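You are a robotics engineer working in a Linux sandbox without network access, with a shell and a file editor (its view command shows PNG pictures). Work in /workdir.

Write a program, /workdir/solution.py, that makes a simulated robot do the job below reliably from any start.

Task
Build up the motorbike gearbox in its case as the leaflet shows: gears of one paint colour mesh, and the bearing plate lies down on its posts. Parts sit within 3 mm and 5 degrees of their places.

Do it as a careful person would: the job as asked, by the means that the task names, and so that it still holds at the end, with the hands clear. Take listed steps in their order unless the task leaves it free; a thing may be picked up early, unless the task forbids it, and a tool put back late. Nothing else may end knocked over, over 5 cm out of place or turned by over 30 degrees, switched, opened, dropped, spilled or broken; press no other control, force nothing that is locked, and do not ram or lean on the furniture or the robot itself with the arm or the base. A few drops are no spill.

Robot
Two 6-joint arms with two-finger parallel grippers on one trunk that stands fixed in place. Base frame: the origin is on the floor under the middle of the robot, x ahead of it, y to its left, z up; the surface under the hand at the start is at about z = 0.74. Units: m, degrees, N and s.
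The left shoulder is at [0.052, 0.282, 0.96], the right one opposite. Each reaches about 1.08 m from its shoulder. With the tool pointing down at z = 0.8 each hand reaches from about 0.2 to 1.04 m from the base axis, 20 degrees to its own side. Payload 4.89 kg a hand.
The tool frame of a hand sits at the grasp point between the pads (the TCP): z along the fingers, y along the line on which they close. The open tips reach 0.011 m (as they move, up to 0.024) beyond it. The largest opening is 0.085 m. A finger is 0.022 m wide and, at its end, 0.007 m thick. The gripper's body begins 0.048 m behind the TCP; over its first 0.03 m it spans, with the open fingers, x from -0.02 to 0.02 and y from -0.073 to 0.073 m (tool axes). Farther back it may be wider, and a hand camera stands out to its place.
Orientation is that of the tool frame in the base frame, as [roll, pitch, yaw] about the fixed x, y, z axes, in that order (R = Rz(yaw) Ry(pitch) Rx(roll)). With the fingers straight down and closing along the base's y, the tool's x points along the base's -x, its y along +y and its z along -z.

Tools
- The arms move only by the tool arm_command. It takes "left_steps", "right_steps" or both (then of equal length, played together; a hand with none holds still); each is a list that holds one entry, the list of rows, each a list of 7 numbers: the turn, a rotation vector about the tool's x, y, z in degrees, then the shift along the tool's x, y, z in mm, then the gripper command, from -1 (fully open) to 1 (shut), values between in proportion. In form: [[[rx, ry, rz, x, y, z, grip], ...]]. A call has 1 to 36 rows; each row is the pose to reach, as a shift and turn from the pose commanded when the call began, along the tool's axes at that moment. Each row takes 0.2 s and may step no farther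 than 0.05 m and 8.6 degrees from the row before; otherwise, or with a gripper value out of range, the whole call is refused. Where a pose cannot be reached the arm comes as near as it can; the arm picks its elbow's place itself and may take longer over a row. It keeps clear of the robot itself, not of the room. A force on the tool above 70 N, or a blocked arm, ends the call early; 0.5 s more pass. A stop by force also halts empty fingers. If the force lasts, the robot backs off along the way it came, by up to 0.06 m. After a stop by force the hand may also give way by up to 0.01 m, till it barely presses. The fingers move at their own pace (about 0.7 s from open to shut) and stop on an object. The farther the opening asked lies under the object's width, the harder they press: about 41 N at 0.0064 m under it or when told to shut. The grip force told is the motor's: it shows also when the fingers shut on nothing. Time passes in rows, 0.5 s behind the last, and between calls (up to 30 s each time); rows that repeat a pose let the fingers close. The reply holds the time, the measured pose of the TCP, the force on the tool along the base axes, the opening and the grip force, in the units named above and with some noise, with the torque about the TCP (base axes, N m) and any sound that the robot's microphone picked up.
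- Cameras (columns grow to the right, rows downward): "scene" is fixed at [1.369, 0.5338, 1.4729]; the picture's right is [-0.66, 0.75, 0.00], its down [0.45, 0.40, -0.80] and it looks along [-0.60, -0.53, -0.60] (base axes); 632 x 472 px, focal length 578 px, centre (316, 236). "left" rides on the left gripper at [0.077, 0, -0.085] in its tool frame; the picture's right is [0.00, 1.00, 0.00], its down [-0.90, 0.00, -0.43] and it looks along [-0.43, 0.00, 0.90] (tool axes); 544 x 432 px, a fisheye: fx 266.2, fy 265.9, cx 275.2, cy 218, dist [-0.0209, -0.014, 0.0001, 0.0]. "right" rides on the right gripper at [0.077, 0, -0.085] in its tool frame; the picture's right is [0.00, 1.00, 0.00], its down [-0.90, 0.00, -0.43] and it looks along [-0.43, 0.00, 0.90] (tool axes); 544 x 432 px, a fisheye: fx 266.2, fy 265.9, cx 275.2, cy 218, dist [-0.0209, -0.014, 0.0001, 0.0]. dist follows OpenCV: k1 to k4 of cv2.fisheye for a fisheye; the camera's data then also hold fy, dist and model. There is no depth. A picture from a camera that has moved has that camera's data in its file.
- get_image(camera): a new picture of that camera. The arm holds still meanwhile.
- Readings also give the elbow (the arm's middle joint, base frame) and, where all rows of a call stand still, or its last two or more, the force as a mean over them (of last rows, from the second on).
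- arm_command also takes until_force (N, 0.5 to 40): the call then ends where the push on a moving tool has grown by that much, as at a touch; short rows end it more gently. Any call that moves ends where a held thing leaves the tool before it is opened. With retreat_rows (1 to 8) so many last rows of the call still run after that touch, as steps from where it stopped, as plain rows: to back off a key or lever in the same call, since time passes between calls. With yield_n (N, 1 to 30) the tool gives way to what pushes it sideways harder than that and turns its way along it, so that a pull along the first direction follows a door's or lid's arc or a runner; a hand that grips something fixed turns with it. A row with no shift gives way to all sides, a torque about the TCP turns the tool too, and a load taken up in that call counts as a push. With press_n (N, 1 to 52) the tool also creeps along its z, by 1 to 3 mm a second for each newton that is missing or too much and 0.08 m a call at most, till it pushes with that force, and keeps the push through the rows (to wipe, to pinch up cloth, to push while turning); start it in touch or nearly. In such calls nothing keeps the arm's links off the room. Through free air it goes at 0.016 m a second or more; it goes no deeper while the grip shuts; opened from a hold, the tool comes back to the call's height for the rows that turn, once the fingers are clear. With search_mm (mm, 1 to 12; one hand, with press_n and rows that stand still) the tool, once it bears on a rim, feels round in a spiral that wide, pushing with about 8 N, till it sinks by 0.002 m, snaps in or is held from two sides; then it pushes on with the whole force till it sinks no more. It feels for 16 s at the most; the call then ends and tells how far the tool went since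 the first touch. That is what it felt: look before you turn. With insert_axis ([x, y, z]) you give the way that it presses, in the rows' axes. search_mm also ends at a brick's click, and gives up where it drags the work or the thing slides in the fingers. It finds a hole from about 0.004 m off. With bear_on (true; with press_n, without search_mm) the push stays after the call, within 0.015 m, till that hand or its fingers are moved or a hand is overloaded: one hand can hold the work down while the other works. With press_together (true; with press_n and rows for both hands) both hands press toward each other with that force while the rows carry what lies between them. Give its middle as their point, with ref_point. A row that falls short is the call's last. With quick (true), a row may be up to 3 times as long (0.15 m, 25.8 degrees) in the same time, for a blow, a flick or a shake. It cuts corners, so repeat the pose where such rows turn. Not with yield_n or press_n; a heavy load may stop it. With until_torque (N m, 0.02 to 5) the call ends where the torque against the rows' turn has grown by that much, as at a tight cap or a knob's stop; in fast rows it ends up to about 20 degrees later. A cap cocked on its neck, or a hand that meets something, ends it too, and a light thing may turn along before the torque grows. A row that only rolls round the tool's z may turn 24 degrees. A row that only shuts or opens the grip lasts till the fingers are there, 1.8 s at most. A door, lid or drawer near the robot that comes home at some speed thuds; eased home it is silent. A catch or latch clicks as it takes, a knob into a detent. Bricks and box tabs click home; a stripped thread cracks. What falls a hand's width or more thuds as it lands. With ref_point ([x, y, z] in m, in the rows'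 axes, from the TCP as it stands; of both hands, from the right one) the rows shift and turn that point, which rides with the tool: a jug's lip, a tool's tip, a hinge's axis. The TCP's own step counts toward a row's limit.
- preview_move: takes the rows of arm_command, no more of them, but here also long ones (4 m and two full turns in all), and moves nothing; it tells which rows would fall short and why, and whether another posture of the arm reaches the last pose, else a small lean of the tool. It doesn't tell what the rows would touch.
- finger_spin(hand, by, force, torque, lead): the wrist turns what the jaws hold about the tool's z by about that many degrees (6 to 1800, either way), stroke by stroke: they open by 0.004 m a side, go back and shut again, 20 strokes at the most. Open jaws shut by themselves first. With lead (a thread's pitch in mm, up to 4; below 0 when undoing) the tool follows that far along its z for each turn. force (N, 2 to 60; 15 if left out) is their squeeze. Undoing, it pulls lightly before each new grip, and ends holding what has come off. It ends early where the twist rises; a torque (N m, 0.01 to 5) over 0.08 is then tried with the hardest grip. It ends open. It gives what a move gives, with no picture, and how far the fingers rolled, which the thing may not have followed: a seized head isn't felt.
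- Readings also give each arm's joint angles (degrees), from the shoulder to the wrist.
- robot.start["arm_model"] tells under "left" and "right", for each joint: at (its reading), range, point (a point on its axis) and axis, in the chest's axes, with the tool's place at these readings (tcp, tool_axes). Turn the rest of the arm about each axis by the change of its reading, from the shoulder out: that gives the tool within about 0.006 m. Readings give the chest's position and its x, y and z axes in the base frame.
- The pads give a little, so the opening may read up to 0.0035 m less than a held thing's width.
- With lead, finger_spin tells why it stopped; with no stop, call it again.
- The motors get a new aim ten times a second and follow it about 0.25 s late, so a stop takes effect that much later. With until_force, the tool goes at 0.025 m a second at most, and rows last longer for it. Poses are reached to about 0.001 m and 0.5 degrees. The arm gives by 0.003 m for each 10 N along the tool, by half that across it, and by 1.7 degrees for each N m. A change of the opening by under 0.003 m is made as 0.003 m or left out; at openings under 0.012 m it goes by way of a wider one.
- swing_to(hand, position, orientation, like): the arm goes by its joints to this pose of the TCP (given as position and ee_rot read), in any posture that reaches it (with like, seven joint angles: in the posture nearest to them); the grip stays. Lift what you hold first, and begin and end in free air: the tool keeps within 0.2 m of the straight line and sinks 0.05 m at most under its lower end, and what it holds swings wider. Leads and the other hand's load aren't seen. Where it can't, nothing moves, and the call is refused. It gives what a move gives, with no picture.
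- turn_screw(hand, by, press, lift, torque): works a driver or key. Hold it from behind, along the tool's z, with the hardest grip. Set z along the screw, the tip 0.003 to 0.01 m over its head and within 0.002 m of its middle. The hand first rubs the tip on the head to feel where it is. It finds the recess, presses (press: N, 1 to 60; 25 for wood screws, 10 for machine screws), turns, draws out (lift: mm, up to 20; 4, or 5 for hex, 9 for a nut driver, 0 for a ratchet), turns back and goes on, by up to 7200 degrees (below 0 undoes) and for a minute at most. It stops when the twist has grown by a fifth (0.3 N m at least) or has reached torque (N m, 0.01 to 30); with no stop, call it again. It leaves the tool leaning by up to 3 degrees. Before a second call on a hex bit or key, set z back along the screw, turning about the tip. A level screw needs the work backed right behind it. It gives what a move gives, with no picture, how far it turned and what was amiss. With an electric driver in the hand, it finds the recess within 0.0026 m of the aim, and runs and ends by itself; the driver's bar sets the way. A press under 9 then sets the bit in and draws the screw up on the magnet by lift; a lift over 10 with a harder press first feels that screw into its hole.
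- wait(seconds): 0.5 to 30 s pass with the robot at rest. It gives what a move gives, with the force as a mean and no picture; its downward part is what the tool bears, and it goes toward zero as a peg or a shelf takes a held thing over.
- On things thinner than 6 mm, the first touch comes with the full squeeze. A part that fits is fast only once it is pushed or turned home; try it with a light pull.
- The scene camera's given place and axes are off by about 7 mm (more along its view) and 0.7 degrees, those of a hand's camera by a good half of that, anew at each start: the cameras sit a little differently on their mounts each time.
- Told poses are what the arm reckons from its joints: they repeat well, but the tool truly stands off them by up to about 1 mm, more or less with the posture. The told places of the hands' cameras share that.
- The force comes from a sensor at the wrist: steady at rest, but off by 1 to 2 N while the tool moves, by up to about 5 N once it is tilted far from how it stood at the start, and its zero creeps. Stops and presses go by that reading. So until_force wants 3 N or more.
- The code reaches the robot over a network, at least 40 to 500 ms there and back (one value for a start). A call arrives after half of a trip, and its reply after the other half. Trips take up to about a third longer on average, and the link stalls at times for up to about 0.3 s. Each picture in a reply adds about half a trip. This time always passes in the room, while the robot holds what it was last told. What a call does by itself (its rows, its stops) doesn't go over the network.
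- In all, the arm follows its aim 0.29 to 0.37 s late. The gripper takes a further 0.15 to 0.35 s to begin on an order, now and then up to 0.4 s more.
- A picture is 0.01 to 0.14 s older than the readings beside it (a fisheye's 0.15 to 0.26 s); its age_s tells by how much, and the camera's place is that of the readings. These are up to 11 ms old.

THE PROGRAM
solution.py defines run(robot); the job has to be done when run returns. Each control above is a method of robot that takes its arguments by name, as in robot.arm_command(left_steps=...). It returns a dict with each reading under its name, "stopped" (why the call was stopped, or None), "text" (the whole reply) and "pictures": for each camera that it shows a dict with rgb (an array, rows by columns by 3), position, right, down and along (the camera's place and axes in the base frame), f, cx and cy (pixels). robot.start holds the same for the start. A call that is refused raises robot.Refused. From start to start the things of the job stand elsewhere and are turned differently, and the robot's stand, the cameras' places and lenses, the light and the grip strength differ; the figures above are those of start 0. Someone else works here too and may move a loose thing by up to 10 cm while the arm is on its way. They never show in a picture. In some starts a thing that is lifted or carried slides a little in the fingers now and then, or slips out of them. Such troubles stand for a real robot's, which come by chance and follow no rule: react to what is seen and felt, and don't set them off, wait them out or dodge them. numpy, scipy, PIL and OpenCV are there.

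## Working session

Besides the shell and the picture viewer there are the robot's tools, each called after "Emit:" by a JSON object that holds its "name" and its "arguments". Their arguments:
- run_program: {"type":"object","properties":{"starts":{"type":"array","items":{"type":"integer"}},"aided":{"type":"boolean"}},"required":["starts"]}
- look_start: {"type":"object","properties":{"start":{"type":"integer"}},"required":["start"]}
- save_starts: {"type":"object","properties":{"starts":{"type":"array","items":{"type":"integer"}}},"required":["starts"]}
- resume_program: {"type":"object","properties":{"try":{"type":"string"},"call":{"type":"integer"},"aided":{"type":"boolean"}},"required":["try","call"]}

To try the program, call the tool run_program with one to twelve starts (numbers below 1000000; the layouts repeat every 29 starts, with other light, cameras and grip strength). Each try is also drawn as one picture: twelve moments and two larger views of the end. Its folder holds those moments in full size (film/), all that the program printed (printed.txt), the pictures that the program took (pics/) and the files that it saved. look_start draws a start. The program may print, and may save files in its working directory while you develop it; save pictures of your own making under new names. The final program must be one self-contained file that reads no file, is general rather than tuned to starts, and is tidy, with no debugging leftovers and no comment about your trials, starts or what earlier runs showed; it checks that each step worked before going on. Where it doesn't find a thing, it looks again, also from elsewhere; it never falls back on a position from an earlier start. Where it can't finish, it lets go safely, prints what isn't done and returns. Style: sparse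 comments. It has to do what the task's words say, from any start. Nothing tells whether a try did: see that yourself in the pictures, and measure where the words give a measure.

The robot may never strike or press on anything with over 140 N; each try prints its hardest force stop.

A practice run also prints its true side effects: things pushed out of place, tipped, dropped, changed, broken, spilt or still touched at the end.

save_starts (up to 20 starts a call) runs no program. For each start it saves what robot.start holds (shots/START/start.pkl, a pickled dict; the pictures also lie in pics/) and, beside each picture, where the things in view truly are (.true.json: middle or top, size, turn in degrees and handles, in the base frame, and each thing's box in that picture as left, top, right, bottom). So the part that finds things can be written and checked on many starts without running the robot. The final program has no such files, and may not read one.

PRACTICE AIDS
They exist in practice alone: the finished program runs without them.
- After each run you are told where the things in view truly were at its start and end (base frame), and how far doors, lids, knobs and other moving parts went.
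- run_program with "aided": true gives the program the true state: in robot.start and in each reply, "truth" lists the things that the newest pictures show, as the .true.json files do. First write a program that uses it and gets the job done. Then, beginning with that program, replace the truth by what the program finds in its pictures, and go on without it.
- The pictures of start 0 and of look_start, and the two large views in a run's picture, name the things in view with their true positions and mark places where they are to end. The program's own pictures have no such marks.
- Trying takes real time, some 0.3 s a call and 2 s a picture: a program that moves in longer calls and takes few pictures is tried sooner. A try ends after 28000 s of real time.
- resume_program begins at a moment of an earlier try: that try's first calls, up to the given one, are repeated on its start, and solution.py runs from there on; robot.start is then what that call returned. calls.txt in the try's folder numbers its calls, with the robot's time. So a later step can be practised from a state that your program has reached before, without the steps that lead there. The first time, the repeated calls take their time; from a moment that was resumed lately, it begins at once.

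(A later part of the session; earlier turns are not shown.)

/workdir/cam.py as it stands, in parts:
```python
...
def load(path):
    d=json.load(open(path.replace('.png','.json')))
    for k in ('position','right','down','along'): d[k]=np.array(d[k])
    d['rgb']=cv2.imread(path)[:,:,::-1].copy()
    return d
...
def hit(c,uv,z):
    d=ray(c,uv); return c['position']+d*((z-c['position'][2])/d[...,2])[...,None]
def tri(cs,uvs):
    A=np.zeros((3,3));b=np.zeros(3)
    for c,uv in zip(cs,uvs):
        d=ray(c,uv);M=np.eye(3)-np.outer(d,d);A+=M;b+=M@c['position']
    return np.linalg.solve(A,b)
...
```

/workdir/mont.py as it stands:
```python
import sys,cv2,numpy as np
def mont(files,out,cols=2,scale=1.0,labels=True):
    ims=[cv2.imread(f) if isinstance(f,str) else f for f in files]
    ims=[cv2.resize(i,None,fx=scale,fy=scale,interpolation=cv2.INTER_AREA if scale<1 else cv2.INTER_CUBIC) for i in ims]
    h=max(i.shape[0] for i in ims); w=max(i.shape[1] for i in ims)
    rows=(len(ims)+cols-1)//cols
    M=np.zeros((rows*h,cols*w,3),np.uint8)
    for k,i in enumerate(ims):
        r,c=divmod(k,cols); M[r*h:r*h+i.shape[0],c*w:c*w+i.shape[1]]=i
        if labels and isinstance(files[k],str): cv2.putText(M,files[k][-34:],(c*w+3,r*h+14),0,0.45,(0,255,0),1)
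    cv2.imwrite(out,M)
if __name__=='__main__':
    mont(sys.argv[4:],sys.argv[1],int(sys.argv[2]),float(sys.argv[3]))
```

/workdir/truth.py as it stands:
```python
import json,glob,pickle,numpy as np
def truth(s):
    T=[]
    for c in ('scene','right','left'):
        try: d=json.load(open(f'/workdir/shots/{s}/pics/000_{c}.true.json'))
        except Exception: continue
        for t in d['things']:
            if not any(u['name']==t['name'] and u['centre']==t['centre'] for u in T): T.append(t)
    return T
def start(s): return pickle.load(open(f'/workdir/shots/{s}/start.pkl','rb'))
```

View /workdir/v/a.png

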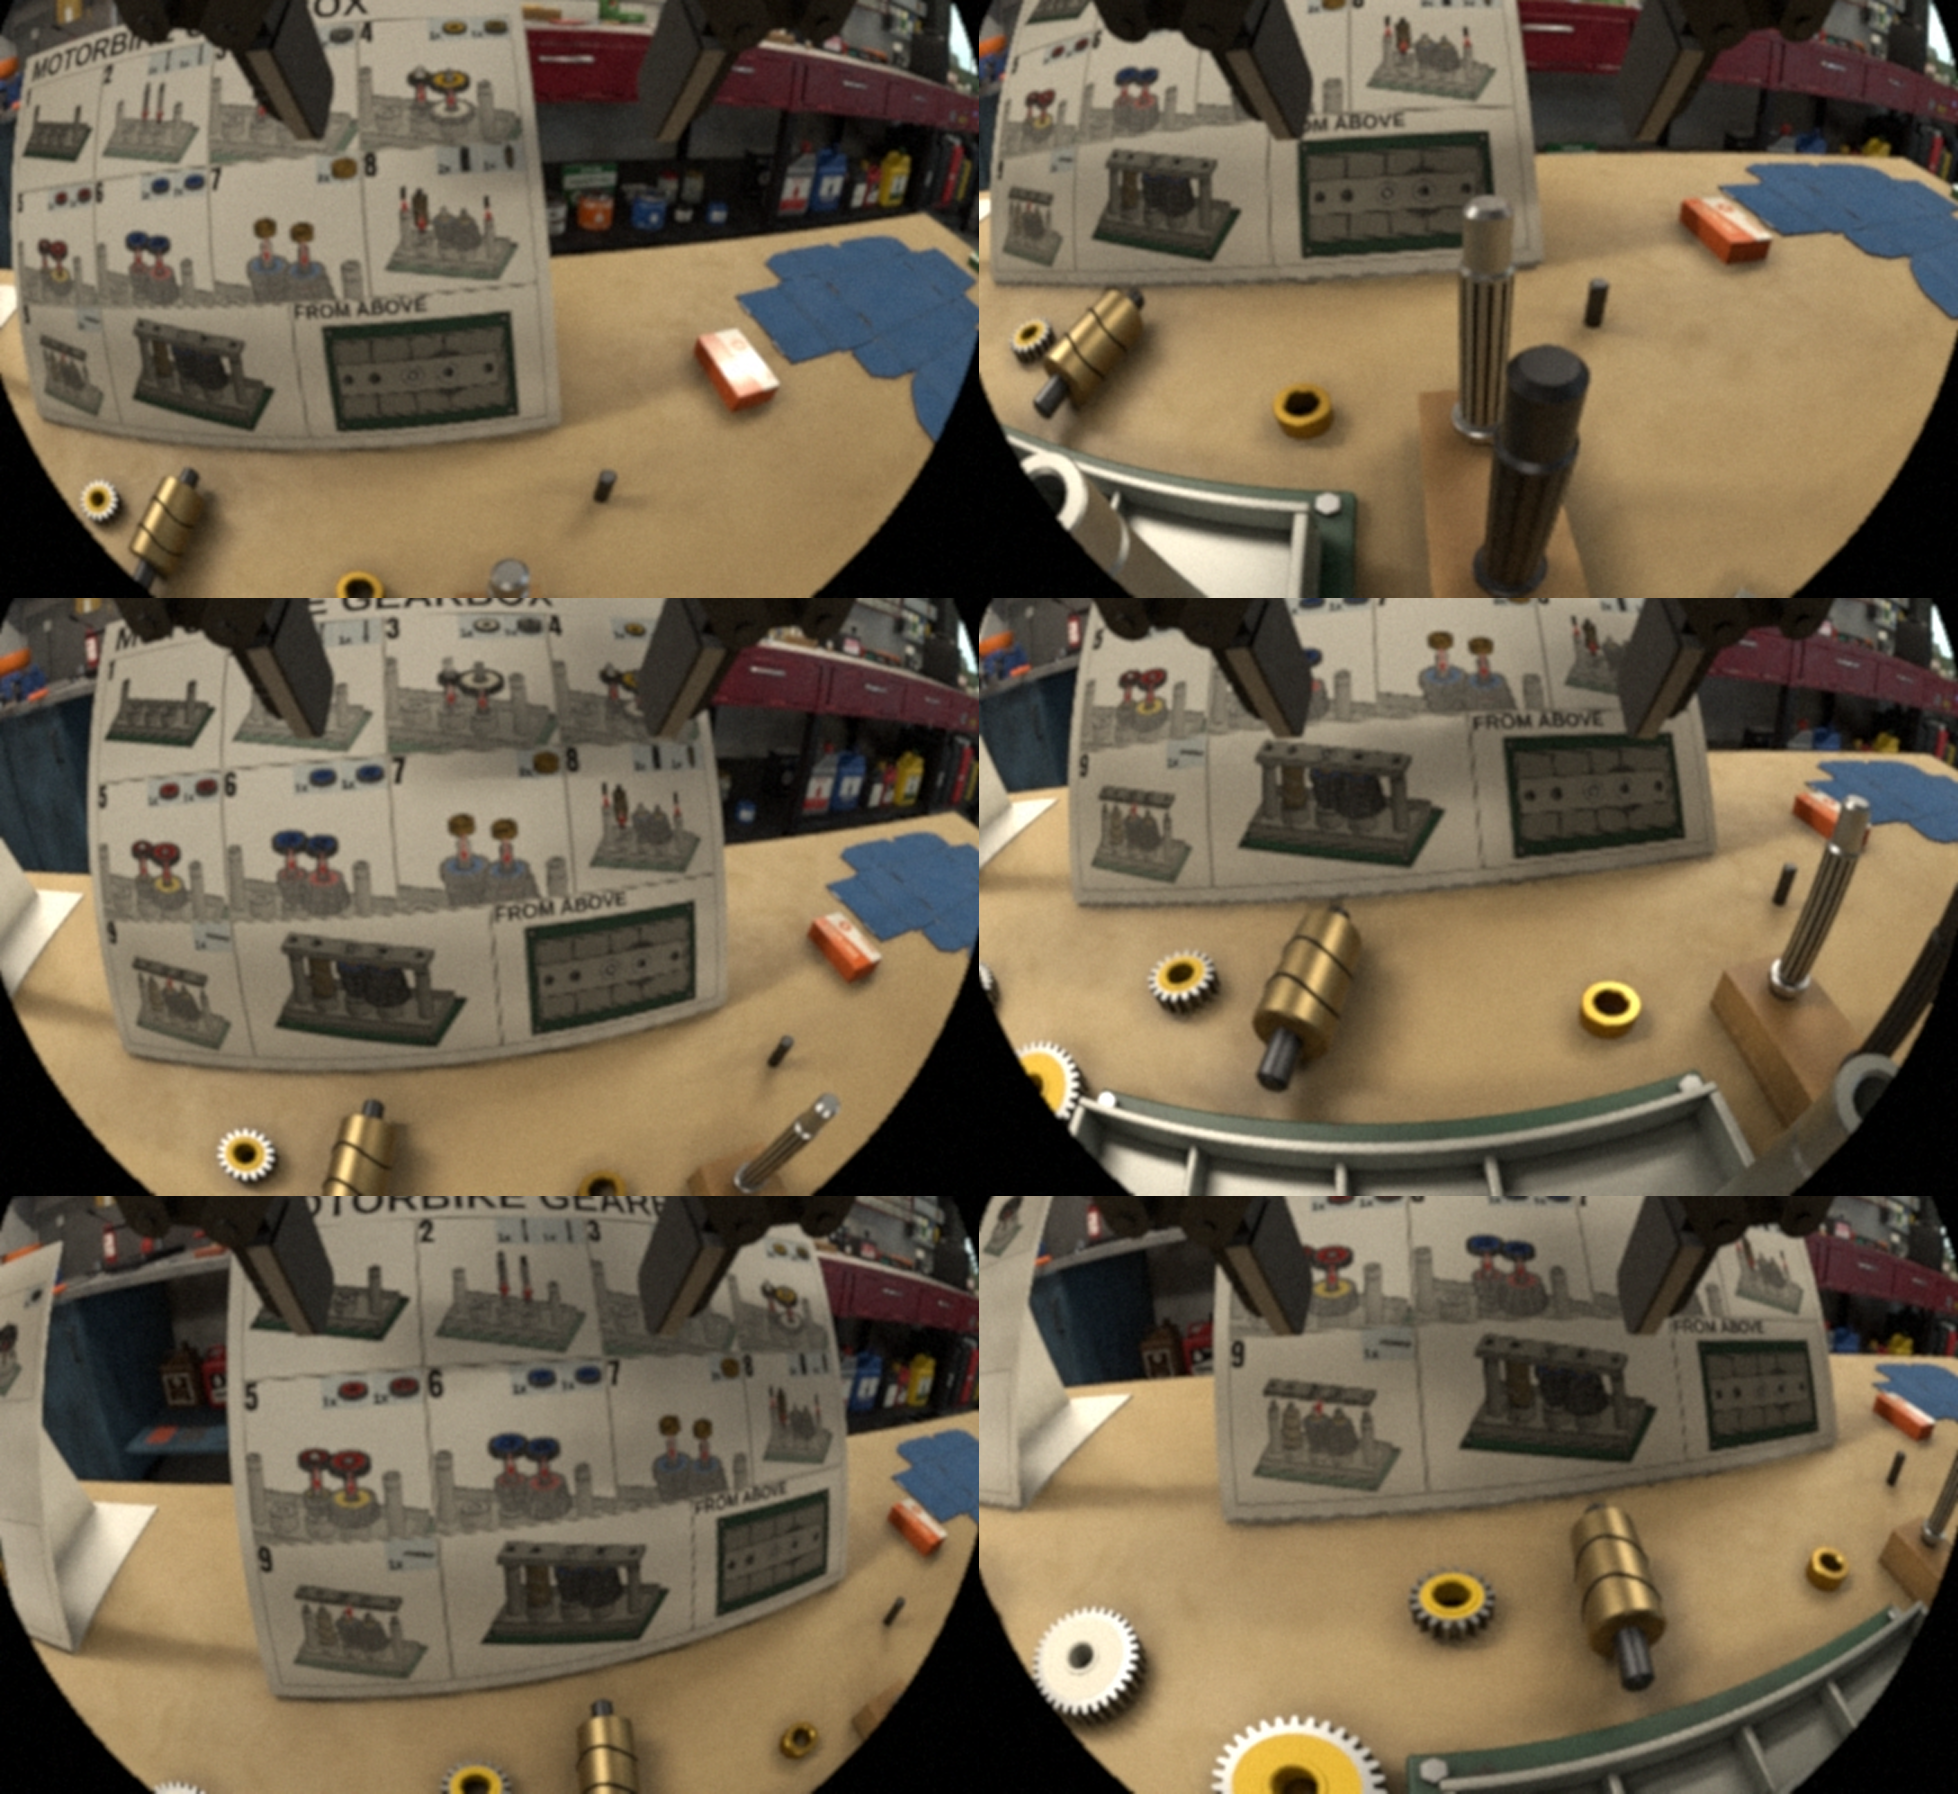

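View /workdir/v/b.png

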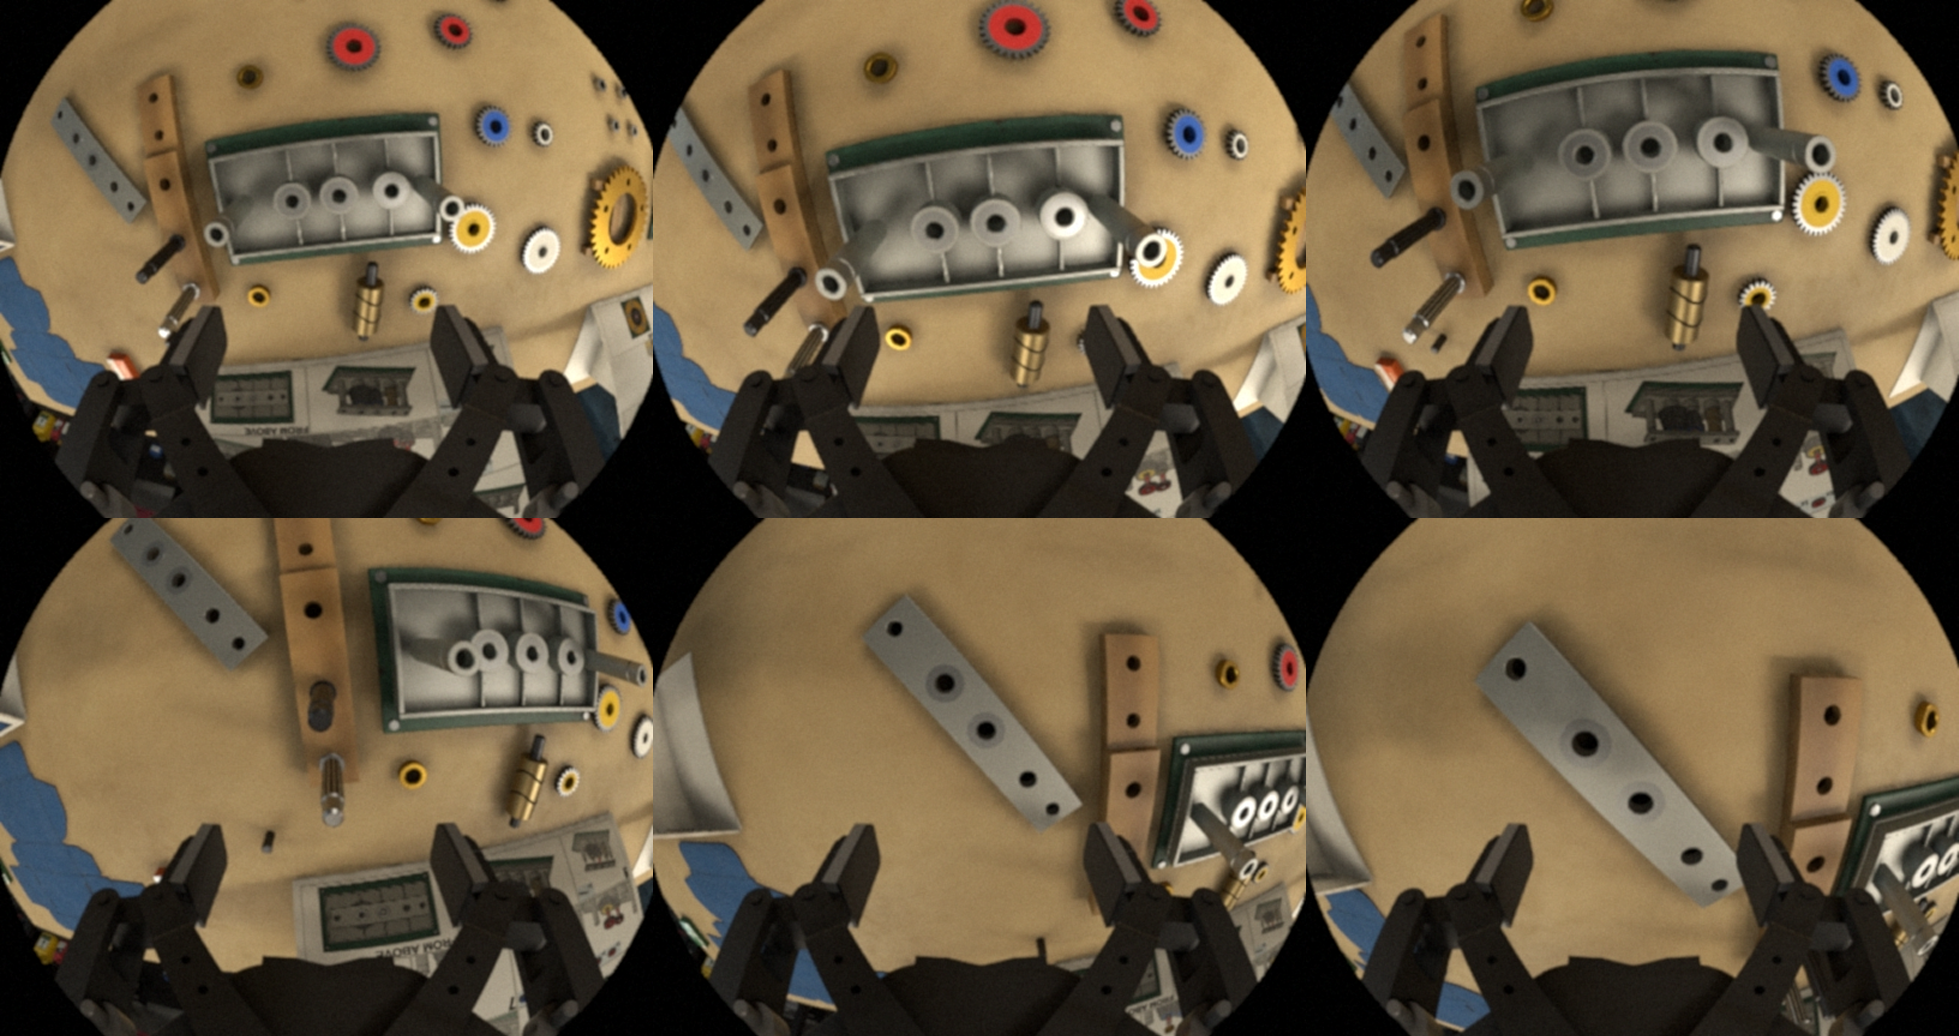

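View /workdir/v/c.png

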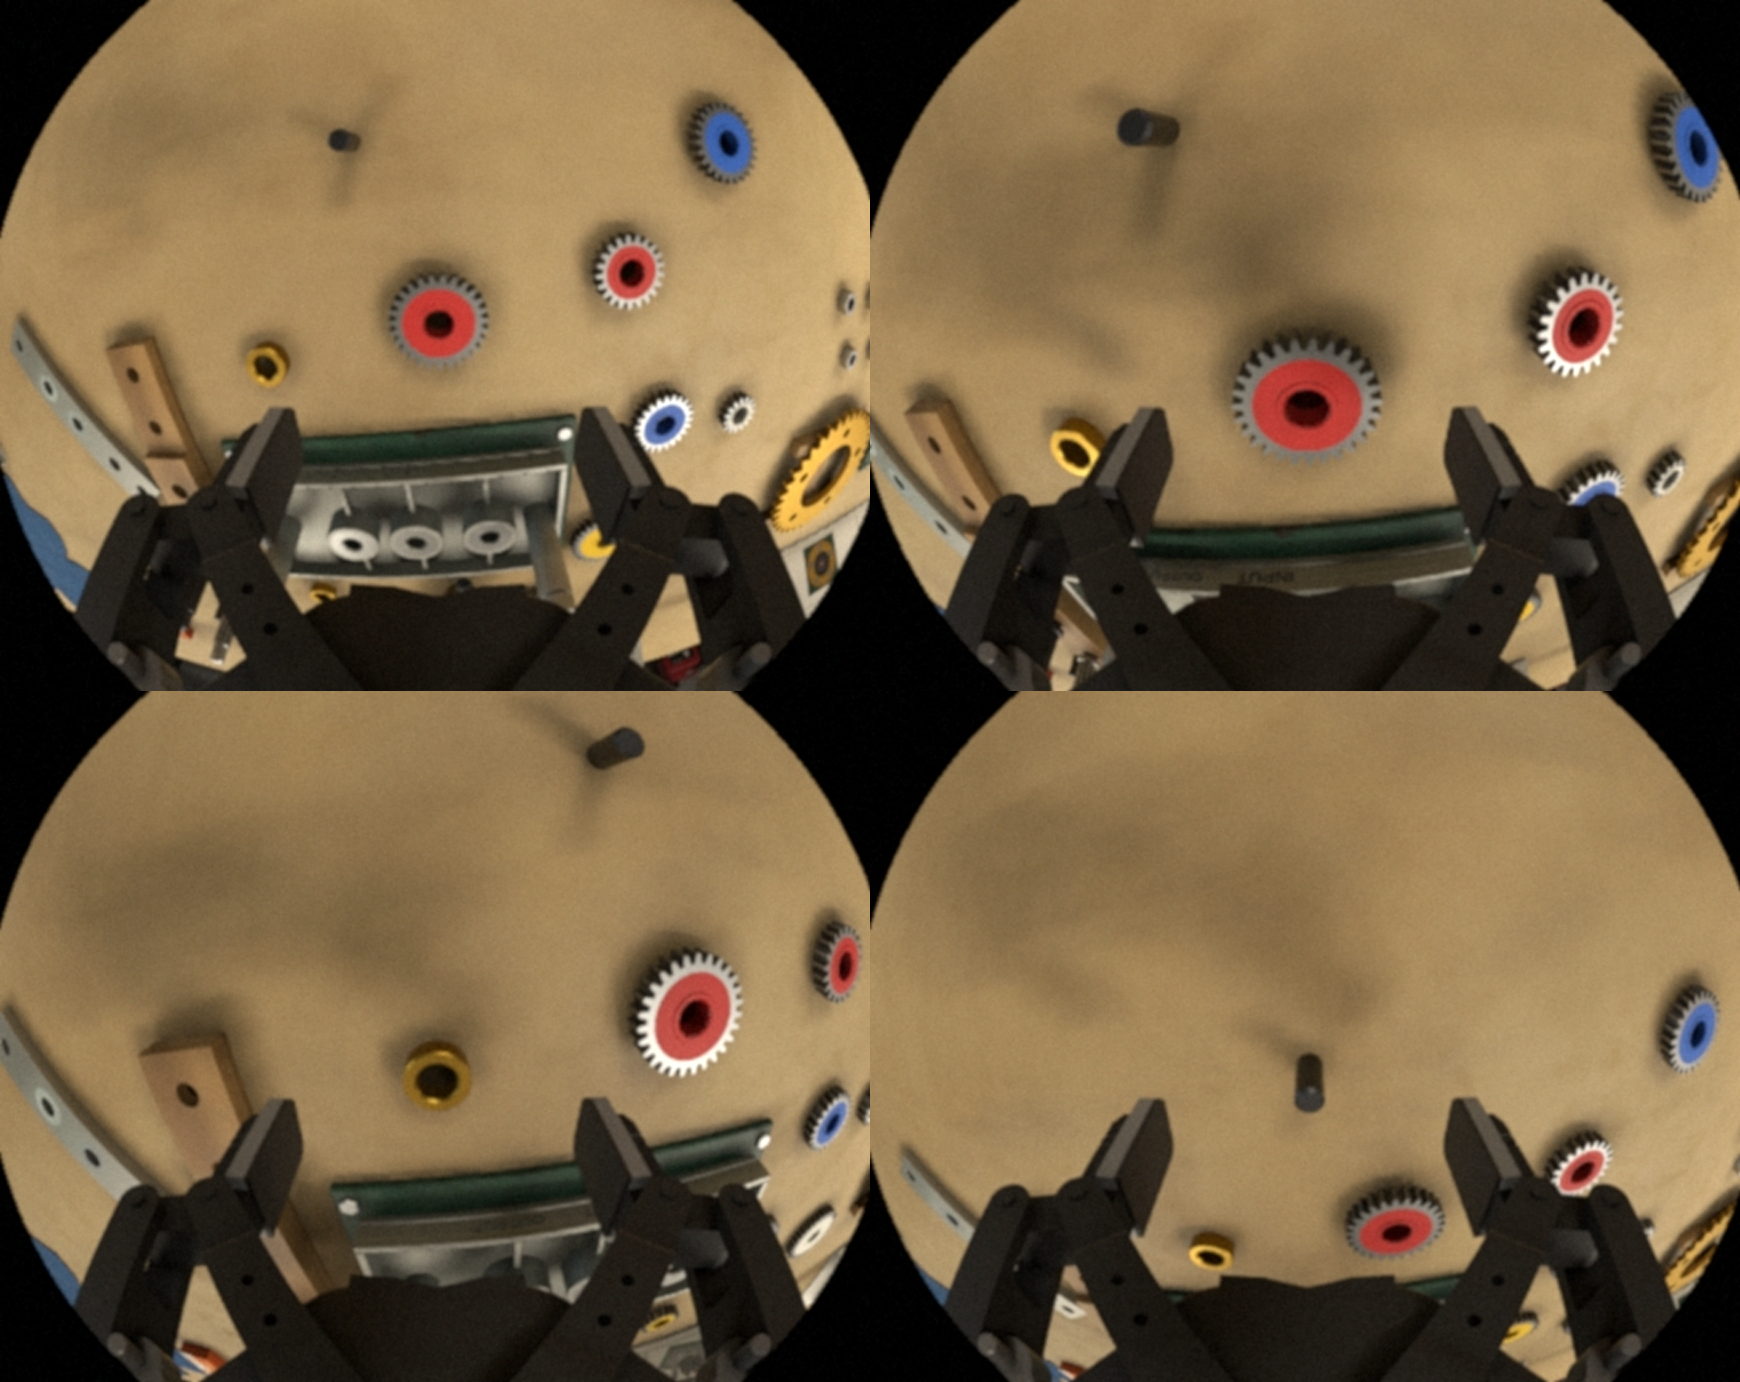

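```bash
cd /workdir
python3 -c "
from cam import *
c=load('shots/0/pics/000_scene.png'); c2=load('shots/29/pics/000_scene.png');c3=load('shots/58/pics/000_scene.png')
from mont import mont
mont(['shots/29/pics/000_scene.png','shots/58/pics/000_scene.png'],'v/a.png',2,1.5)
"
```

```text
(no output)
```

View /workdir/v/a.png

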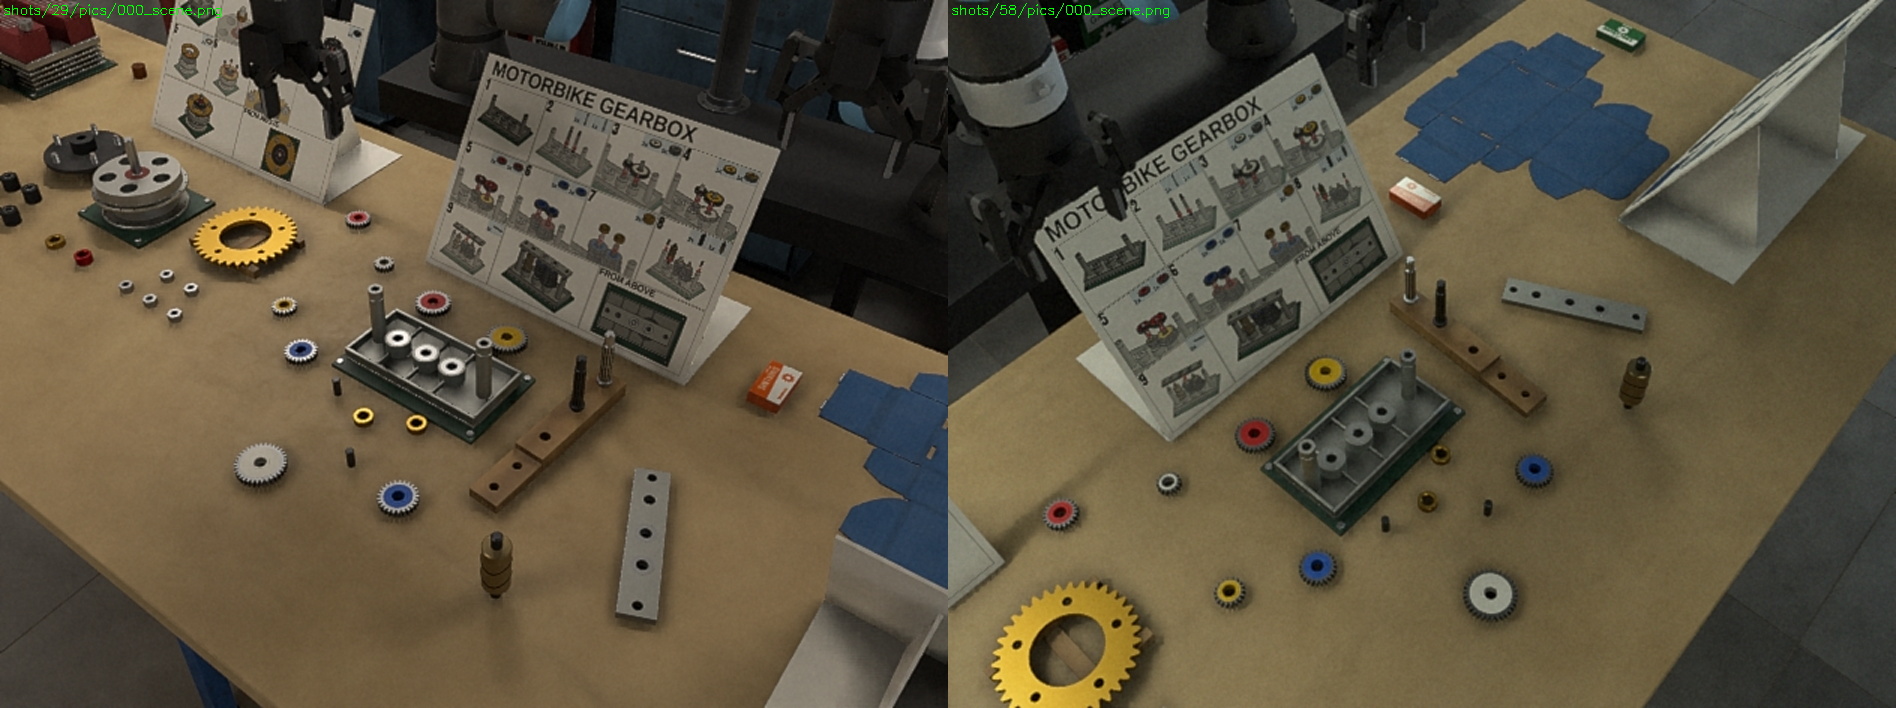

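```bash
cd /workdir; python3 -c "
from cam import *
np.set_printoptions(precision=3,suppress=True)
c=load('shots/0/pics/000_scene.png'); c2=load('shots/29/pics/000_scene.png');c3=load('shots/58/pics/000_scene.png')
def T(a,b,d): return tri([c,c2,c3],[np.array(a)/2.5,np.array(b)/1.5,(np.array(d)-[948,0])/1.5])
print('TL',T((930,186),(486,53),(1033,232)))
print('TR',T((1360,341),(780,148),(1313,53)))
print('BL',T((808,492),(426,261),(1171,441)))
print('BR',T((1185,707),(685,385),(1403,258)))
print('post1',T((711,513),(376,289),(1307,446)))
print('post2',T((862,603),(484,342),(1408,355)))
print('b1',T((740,594),(399,338),(1332,458)))
print('b2',T((778,618),(425,352),(1358,433)))
print('b3',T((814,641),(451,366),(1382,411)))
print('sprocket leaflet', tri([c,c2],[np.array((668,403))/2.5,np.array((327,203))/1.5]),hit(c,np.array([(443,285),(668,403),(795,346)])/2.5,.74))
print('other leaflet',hit(c3,(np.array([(1620,221),(1733,283),(1864,138)])-[948,0])/1.5,.74))
print('sprocket',hit(c,np.array([(542,434)])/2.5,.757),'nuts',hit(c,np.array([(358,490),(388,510),(419,533),(419,480),(450,500),(272,420),(306,445)])/2.5,.748))
print('box',hit(c,np.array([(1332,718)])/2.5,.76))
"

```

```text
TL [ 0.349 -0.2    1.003]
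TR [0.375 0.217 1.002]
BL [ 0.494 -0.21   0.742]
BR [0.525 0.207 0.737]
post1 [ 0.678 -0.153  0.835]
post2 [0.688 0.013 0.836]
b1 [ 0.68  -0.12   0.771]
b2 [ 0.683 -0.076  0.772]
b3 [ 0.686 -0.035  0.772]
sprocket leaflet [ 0.425 -0.471  0.705] [[ 0.461 -0.818  0.74 ]
 [ 0.482 -0.42   0.74 ]
 [ 0.302 -0.406  0.74 ]]
other leaflet [[0.719 0.47  0.74 ]
 [0.908 0.459 0.74 ]
 [0.933 0.875 0.74 ]]
sprocket [[ 0.625 -0.446  0.757]] nuts [[ 0.795 -0.508  0.748]
 [ 0.796 -0.46   0.748]
 [ 0.8   -0.409  0.748]
 [ 0.747 -0.48   0.748]
 [ 0.749 -0.431  0.748]
 [ 0.776 -0.679  0.748]
 [ 0.781 -0.613  0.748]]
box [[0.51  0.305 0.76 ]]
```

```bash
cd /workdir; cat > solution.py <<'E'
import numpy as np, time, pickle
from scipy.spatial.transform import Rotation as Rot
np.set_printoptions(precision=2,suppress=True,linewidth=200)
def pose(r,h): return np.array(r[h+'_position']), Rot.from_euler('xyz',r[h+'_ee_rot'],degrees=True)
def down(yaw=0,pitch=0):
    return Rot.from_euler('z',yaw,degrees=True)*Rot.from_euler('y',-pitch,degrees=True)*Rot.from_matrix(np.diag([-1.,1,-1]))
class A:
    def __init__(s,robot):
        s.robot=robot; s.r=robot.start; s.c={h:pose(s.r,h) for h in('left','right')}; s.log=[]
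    def err(s,h):
        p,R=pose(s.r,h); return (p-s.c[h][0])*1000,(R*s.c[h][1].inv()).as_rotvec(degrees=True)
    def go(s,h,p,R,g=-1,hold=0,step=45,**kw):
        p0,R0=s.c[h]; d=R0.inv().apply(np.array(p)-p0)*1000; w=(R0.inv()*R).as_rotvec(degrees=True)
        n=int(max(np.linalg.norm(d)/step,np.linalg.norm(w)/8,0))+1
        rows=[list(w*k/n)+list(d*k/n)+[g] for k in range(1,n+1)]
        rows+=rows[-1:]*hold
        s.r=s.robot.arm_command(**{h+'_steps':[rows]},**kw)
        s.c[h]=(np.array(p,float),R)
        print('go',h,np.array(p)*1000,*s.err(h),s.r[h+'_contact_force'],s.r['stopped'])
        if s.r['stopped']: print(s.r['text']); s.c[h]=pose(s.r,h)
    def wait(s,h,t=0.5):
        s.r=s.robot.wait(seconds=t); print('   wait',*s.err(h),s.r[h+'_contact_force'],s.r[h+'_torque'])
    def pic(s,h):
        r=s.robot.get_image(camera=h); s.log.append((h,dict(s.r),r['pictures'][h]))
def run(robot):
    a=A(robot)
    a.go('left',[0.45,0.45,1.1],down()); a.wait('left'); a.wait('left')
    C=np.array([0.683,-0.07,0])
    def view(h,tgt,yaw,z,back=0.03,pitch=0,hold=2):
        R=down(yaw,pitch); cam=R.apply([0.077,0,-0.085]); al=R.apply([-0.43,0,0.9]); 
        f=Rot.from_euler('z',yaw,degrees=True).apply([1,0,0])
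        p=np.array([tgt[0],tgt[1],z])-f*back-np.array([cam[0],cam[1],0])
        a.go(h,p,R,hold=hold); a.pic(h)
    a.go('right',[0.72,-0.07,1.05],down()); a.wait('right'); a.wait('right'); a.pic('right')
    for yaw,z in ((0,0.93),(0,0.875),(45,0.875),(90,0.88),(135,0.93),(90,0.93),(0,0.9),(-45,0.88),(-90,0.88),(-90,0.93)):
        view('right',C,yaw,z)
    a.wait('right')
    a.go('right',[0.72,-0.07,0.9],down())
    for y in (-0.153,-0.11,-0.05,0.013):
        a.go('right',[0.73,y,0.865],down(),hold=2); a.pic('right')
    a.go('right',[0.72,-0.25,0.9],down())
    a.go('right',[0.6,-0.3,1.1],down())
    a.go('right',[0.37,-0.15,1.08],down(),g=1,hold=4)
    a.go('right',[0.352,-0.15,1.04],down(),g=1,hold=2)
    a.go('right',[0.352,-0.15,0.99],down(),g=1,step=5,until_force=5)
    a.wait('right'); robot.get_image(camera='scene')
    a.go('right',[0.352,-0.15,1.1],down(),g=1); a.wait('right')
    a.go('right',[0.45,-0.45,1.1],down())
    a.go('left',[0.75,0.25,1.05],down())
    for yaw,z in ((0,0.88),(-45,0.88),(-90,0.88),(45,0.88)):
        view('left',[0.782,0.272],yaw,z)
    for yaw,z in ((0,0.9),(-45,0.88),(-90,0.88),(-135,0.88)):
        view('left',[0.66,0.125],yaw,z,back=0.06)
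    a.go('left',[0.8,0.25,0.95],down(0,45))
    a.go('left',[0.87,0.25,0.86],down(-20,45))
    a.go('left',[0.88,0.25,0.80],down(-30,45),hold=2);a.pic('left')
    a.go('left',[0.92,0.27,0.80],down(-60,45),hold=2);a.pic('left')
    a.go('left',[0.85,0.25,0.90],down(-30,45))
    a.go('left',[0.7,0.25,0.90],down(-90,45))
    a.go('left',[0.65,0.20,0.85],down(-90,45),hold=2);a.pic('left')
    a.go('left',[0.65,0.21,0.81],down(-90,45),hold=2);a.pic('left')
    pickle.dump(a.log,open('log.pkl','wb'))
E
```

```text
(no output)
```

Emit:
{"name": "run_program", "arguments": {"starts": [0]}}

```text
start 0: the program ran to its end; ended at 141 s after 76 calls; force stops 0; side effects: none; picture: runs/005_start0/film.png
truly, at the start (base frame, m): input shaft middle [0.61, 0.133, 0.795], turned 82.0 degrees; output shaft middle [0.664, 0.125, 0.795], turned 82.0 degrees; selector drum middle [0.921, 0.174, 0.789], turned -124.0 degrees; first input gear middle [0.545, -0.251, 0.746], turned -178.0 degrees; first output gear middle [0.925, -0.139, 0.746], turned 167.0 degrees; second input gear middle [0.697, -0.306, 0.746], turned 141.0 degrees; second output gear middle [0.588, -0.018, 0.746], turned -135.0 degrees; third input gear middle [0.476, -0.354, 0.746], turned -78.0 degrees; third output gear middle [0.58, -0.141, 0.746], turned 57.0 degrees; fourth input gear middle [0.879, 0.021, 0.746], turned 153.0 degrees; fourth output gear middle [0.754, -0.227, 0.746], turned 151.0 degrees; thrust collar middle [0.777, -0.027, 0.745], turned -24.0 degrees; case dowel middle [0.865, -0.056, 0.753], turned 180.0 degrees; thrust collar middle [0.802, -0.088, 0.745], turned -178.0 degrees; case dowel middle [0.784, -0.143, 0.753], turned -119.0 degrees; bearing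 plate middle [0.782, 0.272, 0.745], turned 20.0 degrees
truly, at the end (base frame, m): input shaft middle [0.61, 0.133, 0.795], turned 82.0 degrees; output shaft middle [0.664, 0.125, 0.795], turned 82.0 degrees; selector drum middle [0.921, 0.174, 0.789], turned -124.0 degrees; first input gear middle [0.545, -0.251, 0.746], turned -178.0 degrees; first output gear middle [0.925, -0.139, 0.746], turned 167.0 degrees; second input gear middle [0.697, -0.306, 0.746], turned 141.0 degrees; second output gear middle [0.588, -0.018, 0.746], turned -135.0 degrees; third input gear middle [0.476, -0.354, 0.746], turned -78.0 degrees; third output gear middle [0.58, -0.141, 0.746], turned 57.0 degrees; fourth input gear middle [0.879, 0.021, 0.746], turned 153.0 degrees; fourth output gear middle [0.754, -0.227, 0.746], turned 151.0 degrees; thrust collar middle [0.777, -0.027, 0.745], turned -24.0 degrees; case dowel middle [0.865, -0.056, 0.753], turned 180.0 degrees; thrust collar middle [0.802, -0.088, 0.745], turned -178.0 degrees; case dowel middle [0.784, -0.143, 0.753], turned -119.0 degrees; bearing plate middle [0.782, 0.272, 0.745], turned 20.0 degrees
0.0851
left_grip_force: 0.0
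left_joint angles: [-24.4, -16.9, 0.0, 110.5, 93.5, 90.0, -24.4]
left_elbow: [-0.0499, 0.3631, 1.367]
right_position: [0.3519, -0.1501, 1.0294]
right_ee_rot: [179.9, 0.1, -179.8]
right_contact_force: [0.2, -0.6, 1.8]
right_torque: [0.12, 0.01, 0.01]
right_finger_gap: 0.0
right_grip_force: 31.2
right_joint angles: [23.0, -14.3, 0.0, 119.2, 104.9, 89.9, 22.8]
right_elbow: [-0.0399, -0.4551, 1.372]
right joints allow a turn about the tool's z of: [150.0, -190.0]
chest position: [-0.0, -0.0001, 0.9601]
chest axes: [[1.0, 0.0, 0.0], [0.0, 1.0, 0.0], [0.0, 0.0, 1.0]]
stopped in row 5 (right hand): the force on the tool changed by as much as was asked; the commanded pose now lies on the row's line, as far along as the tool got
   wait [-0.1 -0.1  0. ] [-0.   0.1 -0. ] [-0.1, -0.6, 0.8] [0.07, -0.02, 0.01]
go right [ 352. -150. 1100.] [-0.3  0.  -0.3] [ 0.1 -0.  -0.3] [-0.5, -0.8, 0.6] None
   wait [-0.4  0.  -0.2] [ 0.1 -0.  -0.3] [-0.6, -0.9, 0.8] [0.11, -0.08, -0.01]
go right [ 450. -450. 1100.] [-1.3 -0.4  0.6] [ 0.   0.2 -0.2] [-0.9, -0.2, 0.6] None
go left [ 750.  250. 1050.] [-0.3  1.1  0.8] [0. 0. 0.] [-0.1, 1.4, 0.4] None
go left [829. 272. 880.] [0.2 0.5 0.8] [0. 0. 0.] [0.2, 1.3, 0.3] None
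go left [815.23 238.77 880.  ] [-0.03 -0.07  0.1 ] [ 0. -0. -0.] [-0.1, 1.1, 1.1] None
go left [782. 225. 880.] [-0.2 -0.   0.5] [-0.1 -0.   0.2] [0.0, 0.7, -0.3] None
go left [815.23 305.23 880.  ] [ 0.07 -0.13  0.4 ] [-0. -0.  0.] [0.0, 1.7, -0.2] None
go left [677. 125. 900.] [-0.1 -0.4  0.3] [-0.1 -0.2  0.2] [0.4, 0.4, 0.6] None
go left [672.02 112.98 880.  ] [-0.12  0.22  0.4 ] [-0.21  0.07  0.1 ] [0.0, 0.4, 0.9] None
go left [660. 108. 880.] [-0.1  0.3  0.5] [-0.1  0.2  0.1] [0.4, 1.1, -0.1] None
go left [647.98 112.98 880.  ] [0.22 0.22 0.  ] [0.07 0.35 0.2 ] [0.8, 0.3, 0.5] None
go left [800. 250. 950.] [-0.4  0.5  0.8] [ 0.  -0.2  0.1] [-0.2, -0.1, 0.2] None
go left [870. 250. 860.] [-0.1  0.8  0.7] [ 0.    0.21 -0.07] [0.3, 0.0, -0.5] None
go left [880. 250. 800.] [-0.1  0.5 -0.1] [-0.17 -0.02 -0.04] [0.2, 0.7, -0.3] None
go left [920. 270. 800.] [-0.4  0.5  0.7] [ 0.17  0.1  -0.1 ] [1.1, 1.9, 0.5] None
go left [850. 250. 900.] [-0.4  0.3  0.3] [ 0.07 -0.16 -0.06] [0.0, 0.8, -0.1] None
go left [700. 250. 900.] [-0.5  0.3  0.6] [-0.   -0.28  0.18] [1.6, 1.8, 1.2] None
go left [650. 200. 850.] [-0.5  0.2  0.8] [ 0.   -0.21  0.21] [1.8, 2.5, 1.3] None
go left [650. 210. 810.] [-0.6 -0.2  0.3] [ 0.1  -0.07  0.07] [1.8, 2.5, 1.3] None
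```

```bash
cd /workdir; ls runs/005_start0; cut -c1-200 runs/005_start0/printed.txt | head -28; python3 -c "
from mont import mont
import glob
f=sorted(glob.glob('runs/005_start0/pics/*_right.png'))[1:]
print(f)
mont(f[1:7]+f[8:10]+f[11:15],'v/a.png',4,0.9)
f=sorted(glob.glob('runs/005_start0/pics/*_left.png'))[1:]
mont(f[-4:]+[f[1],f[5]],'v/b.png',3,1.2)
"
```

```text
calls.txt
film
film.png
log.pkl
pics
printed.txt
solution.py
go left [ 450.  450. 1100.] [-0.5  0.   0.4] [-0.2 -0.1 -0. ] [0.8, 0.0, 0.7] None
   wait [-0.2 -0.1  0.3] [0. 0. 0.] [0.9, 0.4, 0.7] [-0.06, 0.14, 0.0]
   wait [-0.2 -0.1  0.3] [0. 0. 0.] [0.7, 0.3, 1.1] [-0.04, 0.11, 0.01]
go right [ 720.  -70. 1050.] [-0.5 -0.7  0.9] [-0.1 -0.   0.1] [-0.5, -0.7, -0.2] None
   wait [-0.6 -0.7  0.9] [-0.1 -0.   0.1] [-0.7, -0.5, -0.1] [0.06, -0.1, 0.01]
   wait [-0.6 -0.7  0.9] [-0.1 -0.   0.1] [-0.6, -0.6, -0.1] [0.08, -0.09, 0.01]
go right [730. -70. 930.] [-0.1  0.2  0.3] [-0.1 -0.   0.1] [-0.7, -0.6, -0.2] None
go right [730. -70. 875.] [ 0.1 -0.1  0.3] [-0.1 -0.   0.1] [-0.9, -0.1, 0.9] None
go right [716.23 -36.77 875.  ] [-0.23  0.07  0.3 ] [-0.14  0.   -0.2 ] [-0.5, -0.5, 0.3] None
go right [683. -23. 880.] [ 0.2 -0.5 -0.2] [ 0.  -0.1  0. ] [-0.4, -0.3, 0.5] None
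go right [649.77 -36.77 930.  ] [ 0.13 -0.23  0.2 ] [-0.07 -0.07  0.  ] [-0.6, 0.1, 0.1] None
go right [683. -23. 930.] [ 0.  -0.2  0.2] [-0.1 -0.   0.2] [-0.9, -0.3, 0.2] None
go right [730. -70. 900.] [ 0.2 -1.1  0.2] [ 0.2  0.2 -0. ] [-0.3, 0.2, 1.2] None
go right [ 716.23 -103.23  880.  ] [-0.13 -0.77  0.3 ] [ 0.    0.28 -0.1 ] [-0.5, -0.4, 1.4] None
go right [ 683. -117.  880.] [ 0.3  0.3 -0.1] [0.2 0.1 0. ] [-0.3, 0.4, 0.4] None
go right [ 683. -117.  930.] [-0.3  0.2  0.5] [0.2 0.1 0. ] [-1.0, -0.5, 0.2] None
   wait [-0.2  0.2  0.5] [0.2 0.1 0. ] [-0.8, -0.4, 0.4] [0.07, -0.09, -0.01]
go right [720. -70. 900.] [ 0.2  0.1 -0.1] [-0.1 -0.1  0.3] [-1.0, -1.0, 0.8] None
go right [ 730. -153.  865.] [-0.5 -0.6 -0.3] [-0.1 -0.1  0.2] [-0.7, -0.4, 0.1] None
go right [ 730. -110.  865.] [-0.5 -0.2 -0.1] [-0.2 -0.1  0.2] [-0.6, 0.1, 0.1] None
go right [730. -50. 865.] [ 0.2 -0.6  0.3] [-0.2 -0.2  0.2] [0.1, -0.3, 0.2] None
go right [730.  13. 865.] [-0.2 -0.3  0. ] [-0.2 -0.2  0.2] [-0.5, -0.4, 0.0] None
go right [ 720. -250.  900.] [ 0.  -0.9  0. ] [ 0.  -0.2  0.2] [-1.1, -0.8, 0.4] None
go right [ 600. -300. 1100.] [ 0.  -0.1 -0.1] [-0.1 -0.3  0.2] [-0.9, -0.4, 0.0] None
go right [ 370. -150. 1080.] [-0.3  0.2  0.1] [0.1 0.  0.2] [-1.2, -0.4, 0.2] None
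go right [ 352. -150. 1040.] [-0.5 -0.4  0. ] [0.1 0.  0.2] [-0.4, -0.1, 0.0] None
go right [ 352. -150.  990.] [-0.1 -0.1 39.4] [ 0.1 -0.1  0.2] [0.2, -0.6, 1.8] stopped in row 5 (right hand): the force on the tool changed by as much as was asked; the commanded pose now lies on the
time_s: 75.3
['runs/005_start0/pics/009_right.png', 'runs/005_start0/pics/011_right.png', 'runs/005_start0/pics/014_right.png', 'runs/005_start0/pics/016_right.png', 'runs/005_start0/pics/019_right.png', 'runs/005_start0/pics/021_right.png', 'runs/005_start0/pics/024_right.png', 'runs/005_start0/pics/026_right.png', 'runs/005_start0/pics/029_right.png', 'runs/005_start0/pics/032_right.png', 'runs/005_start0/pics/034_right.png', 'runs/005_start0/pics/040_right.png', 'runs/005_start0/pics/042_right.png', 'runs/005_start0/pics/045_right.png', 'runs/005_start0/pics/047_right.png']
```

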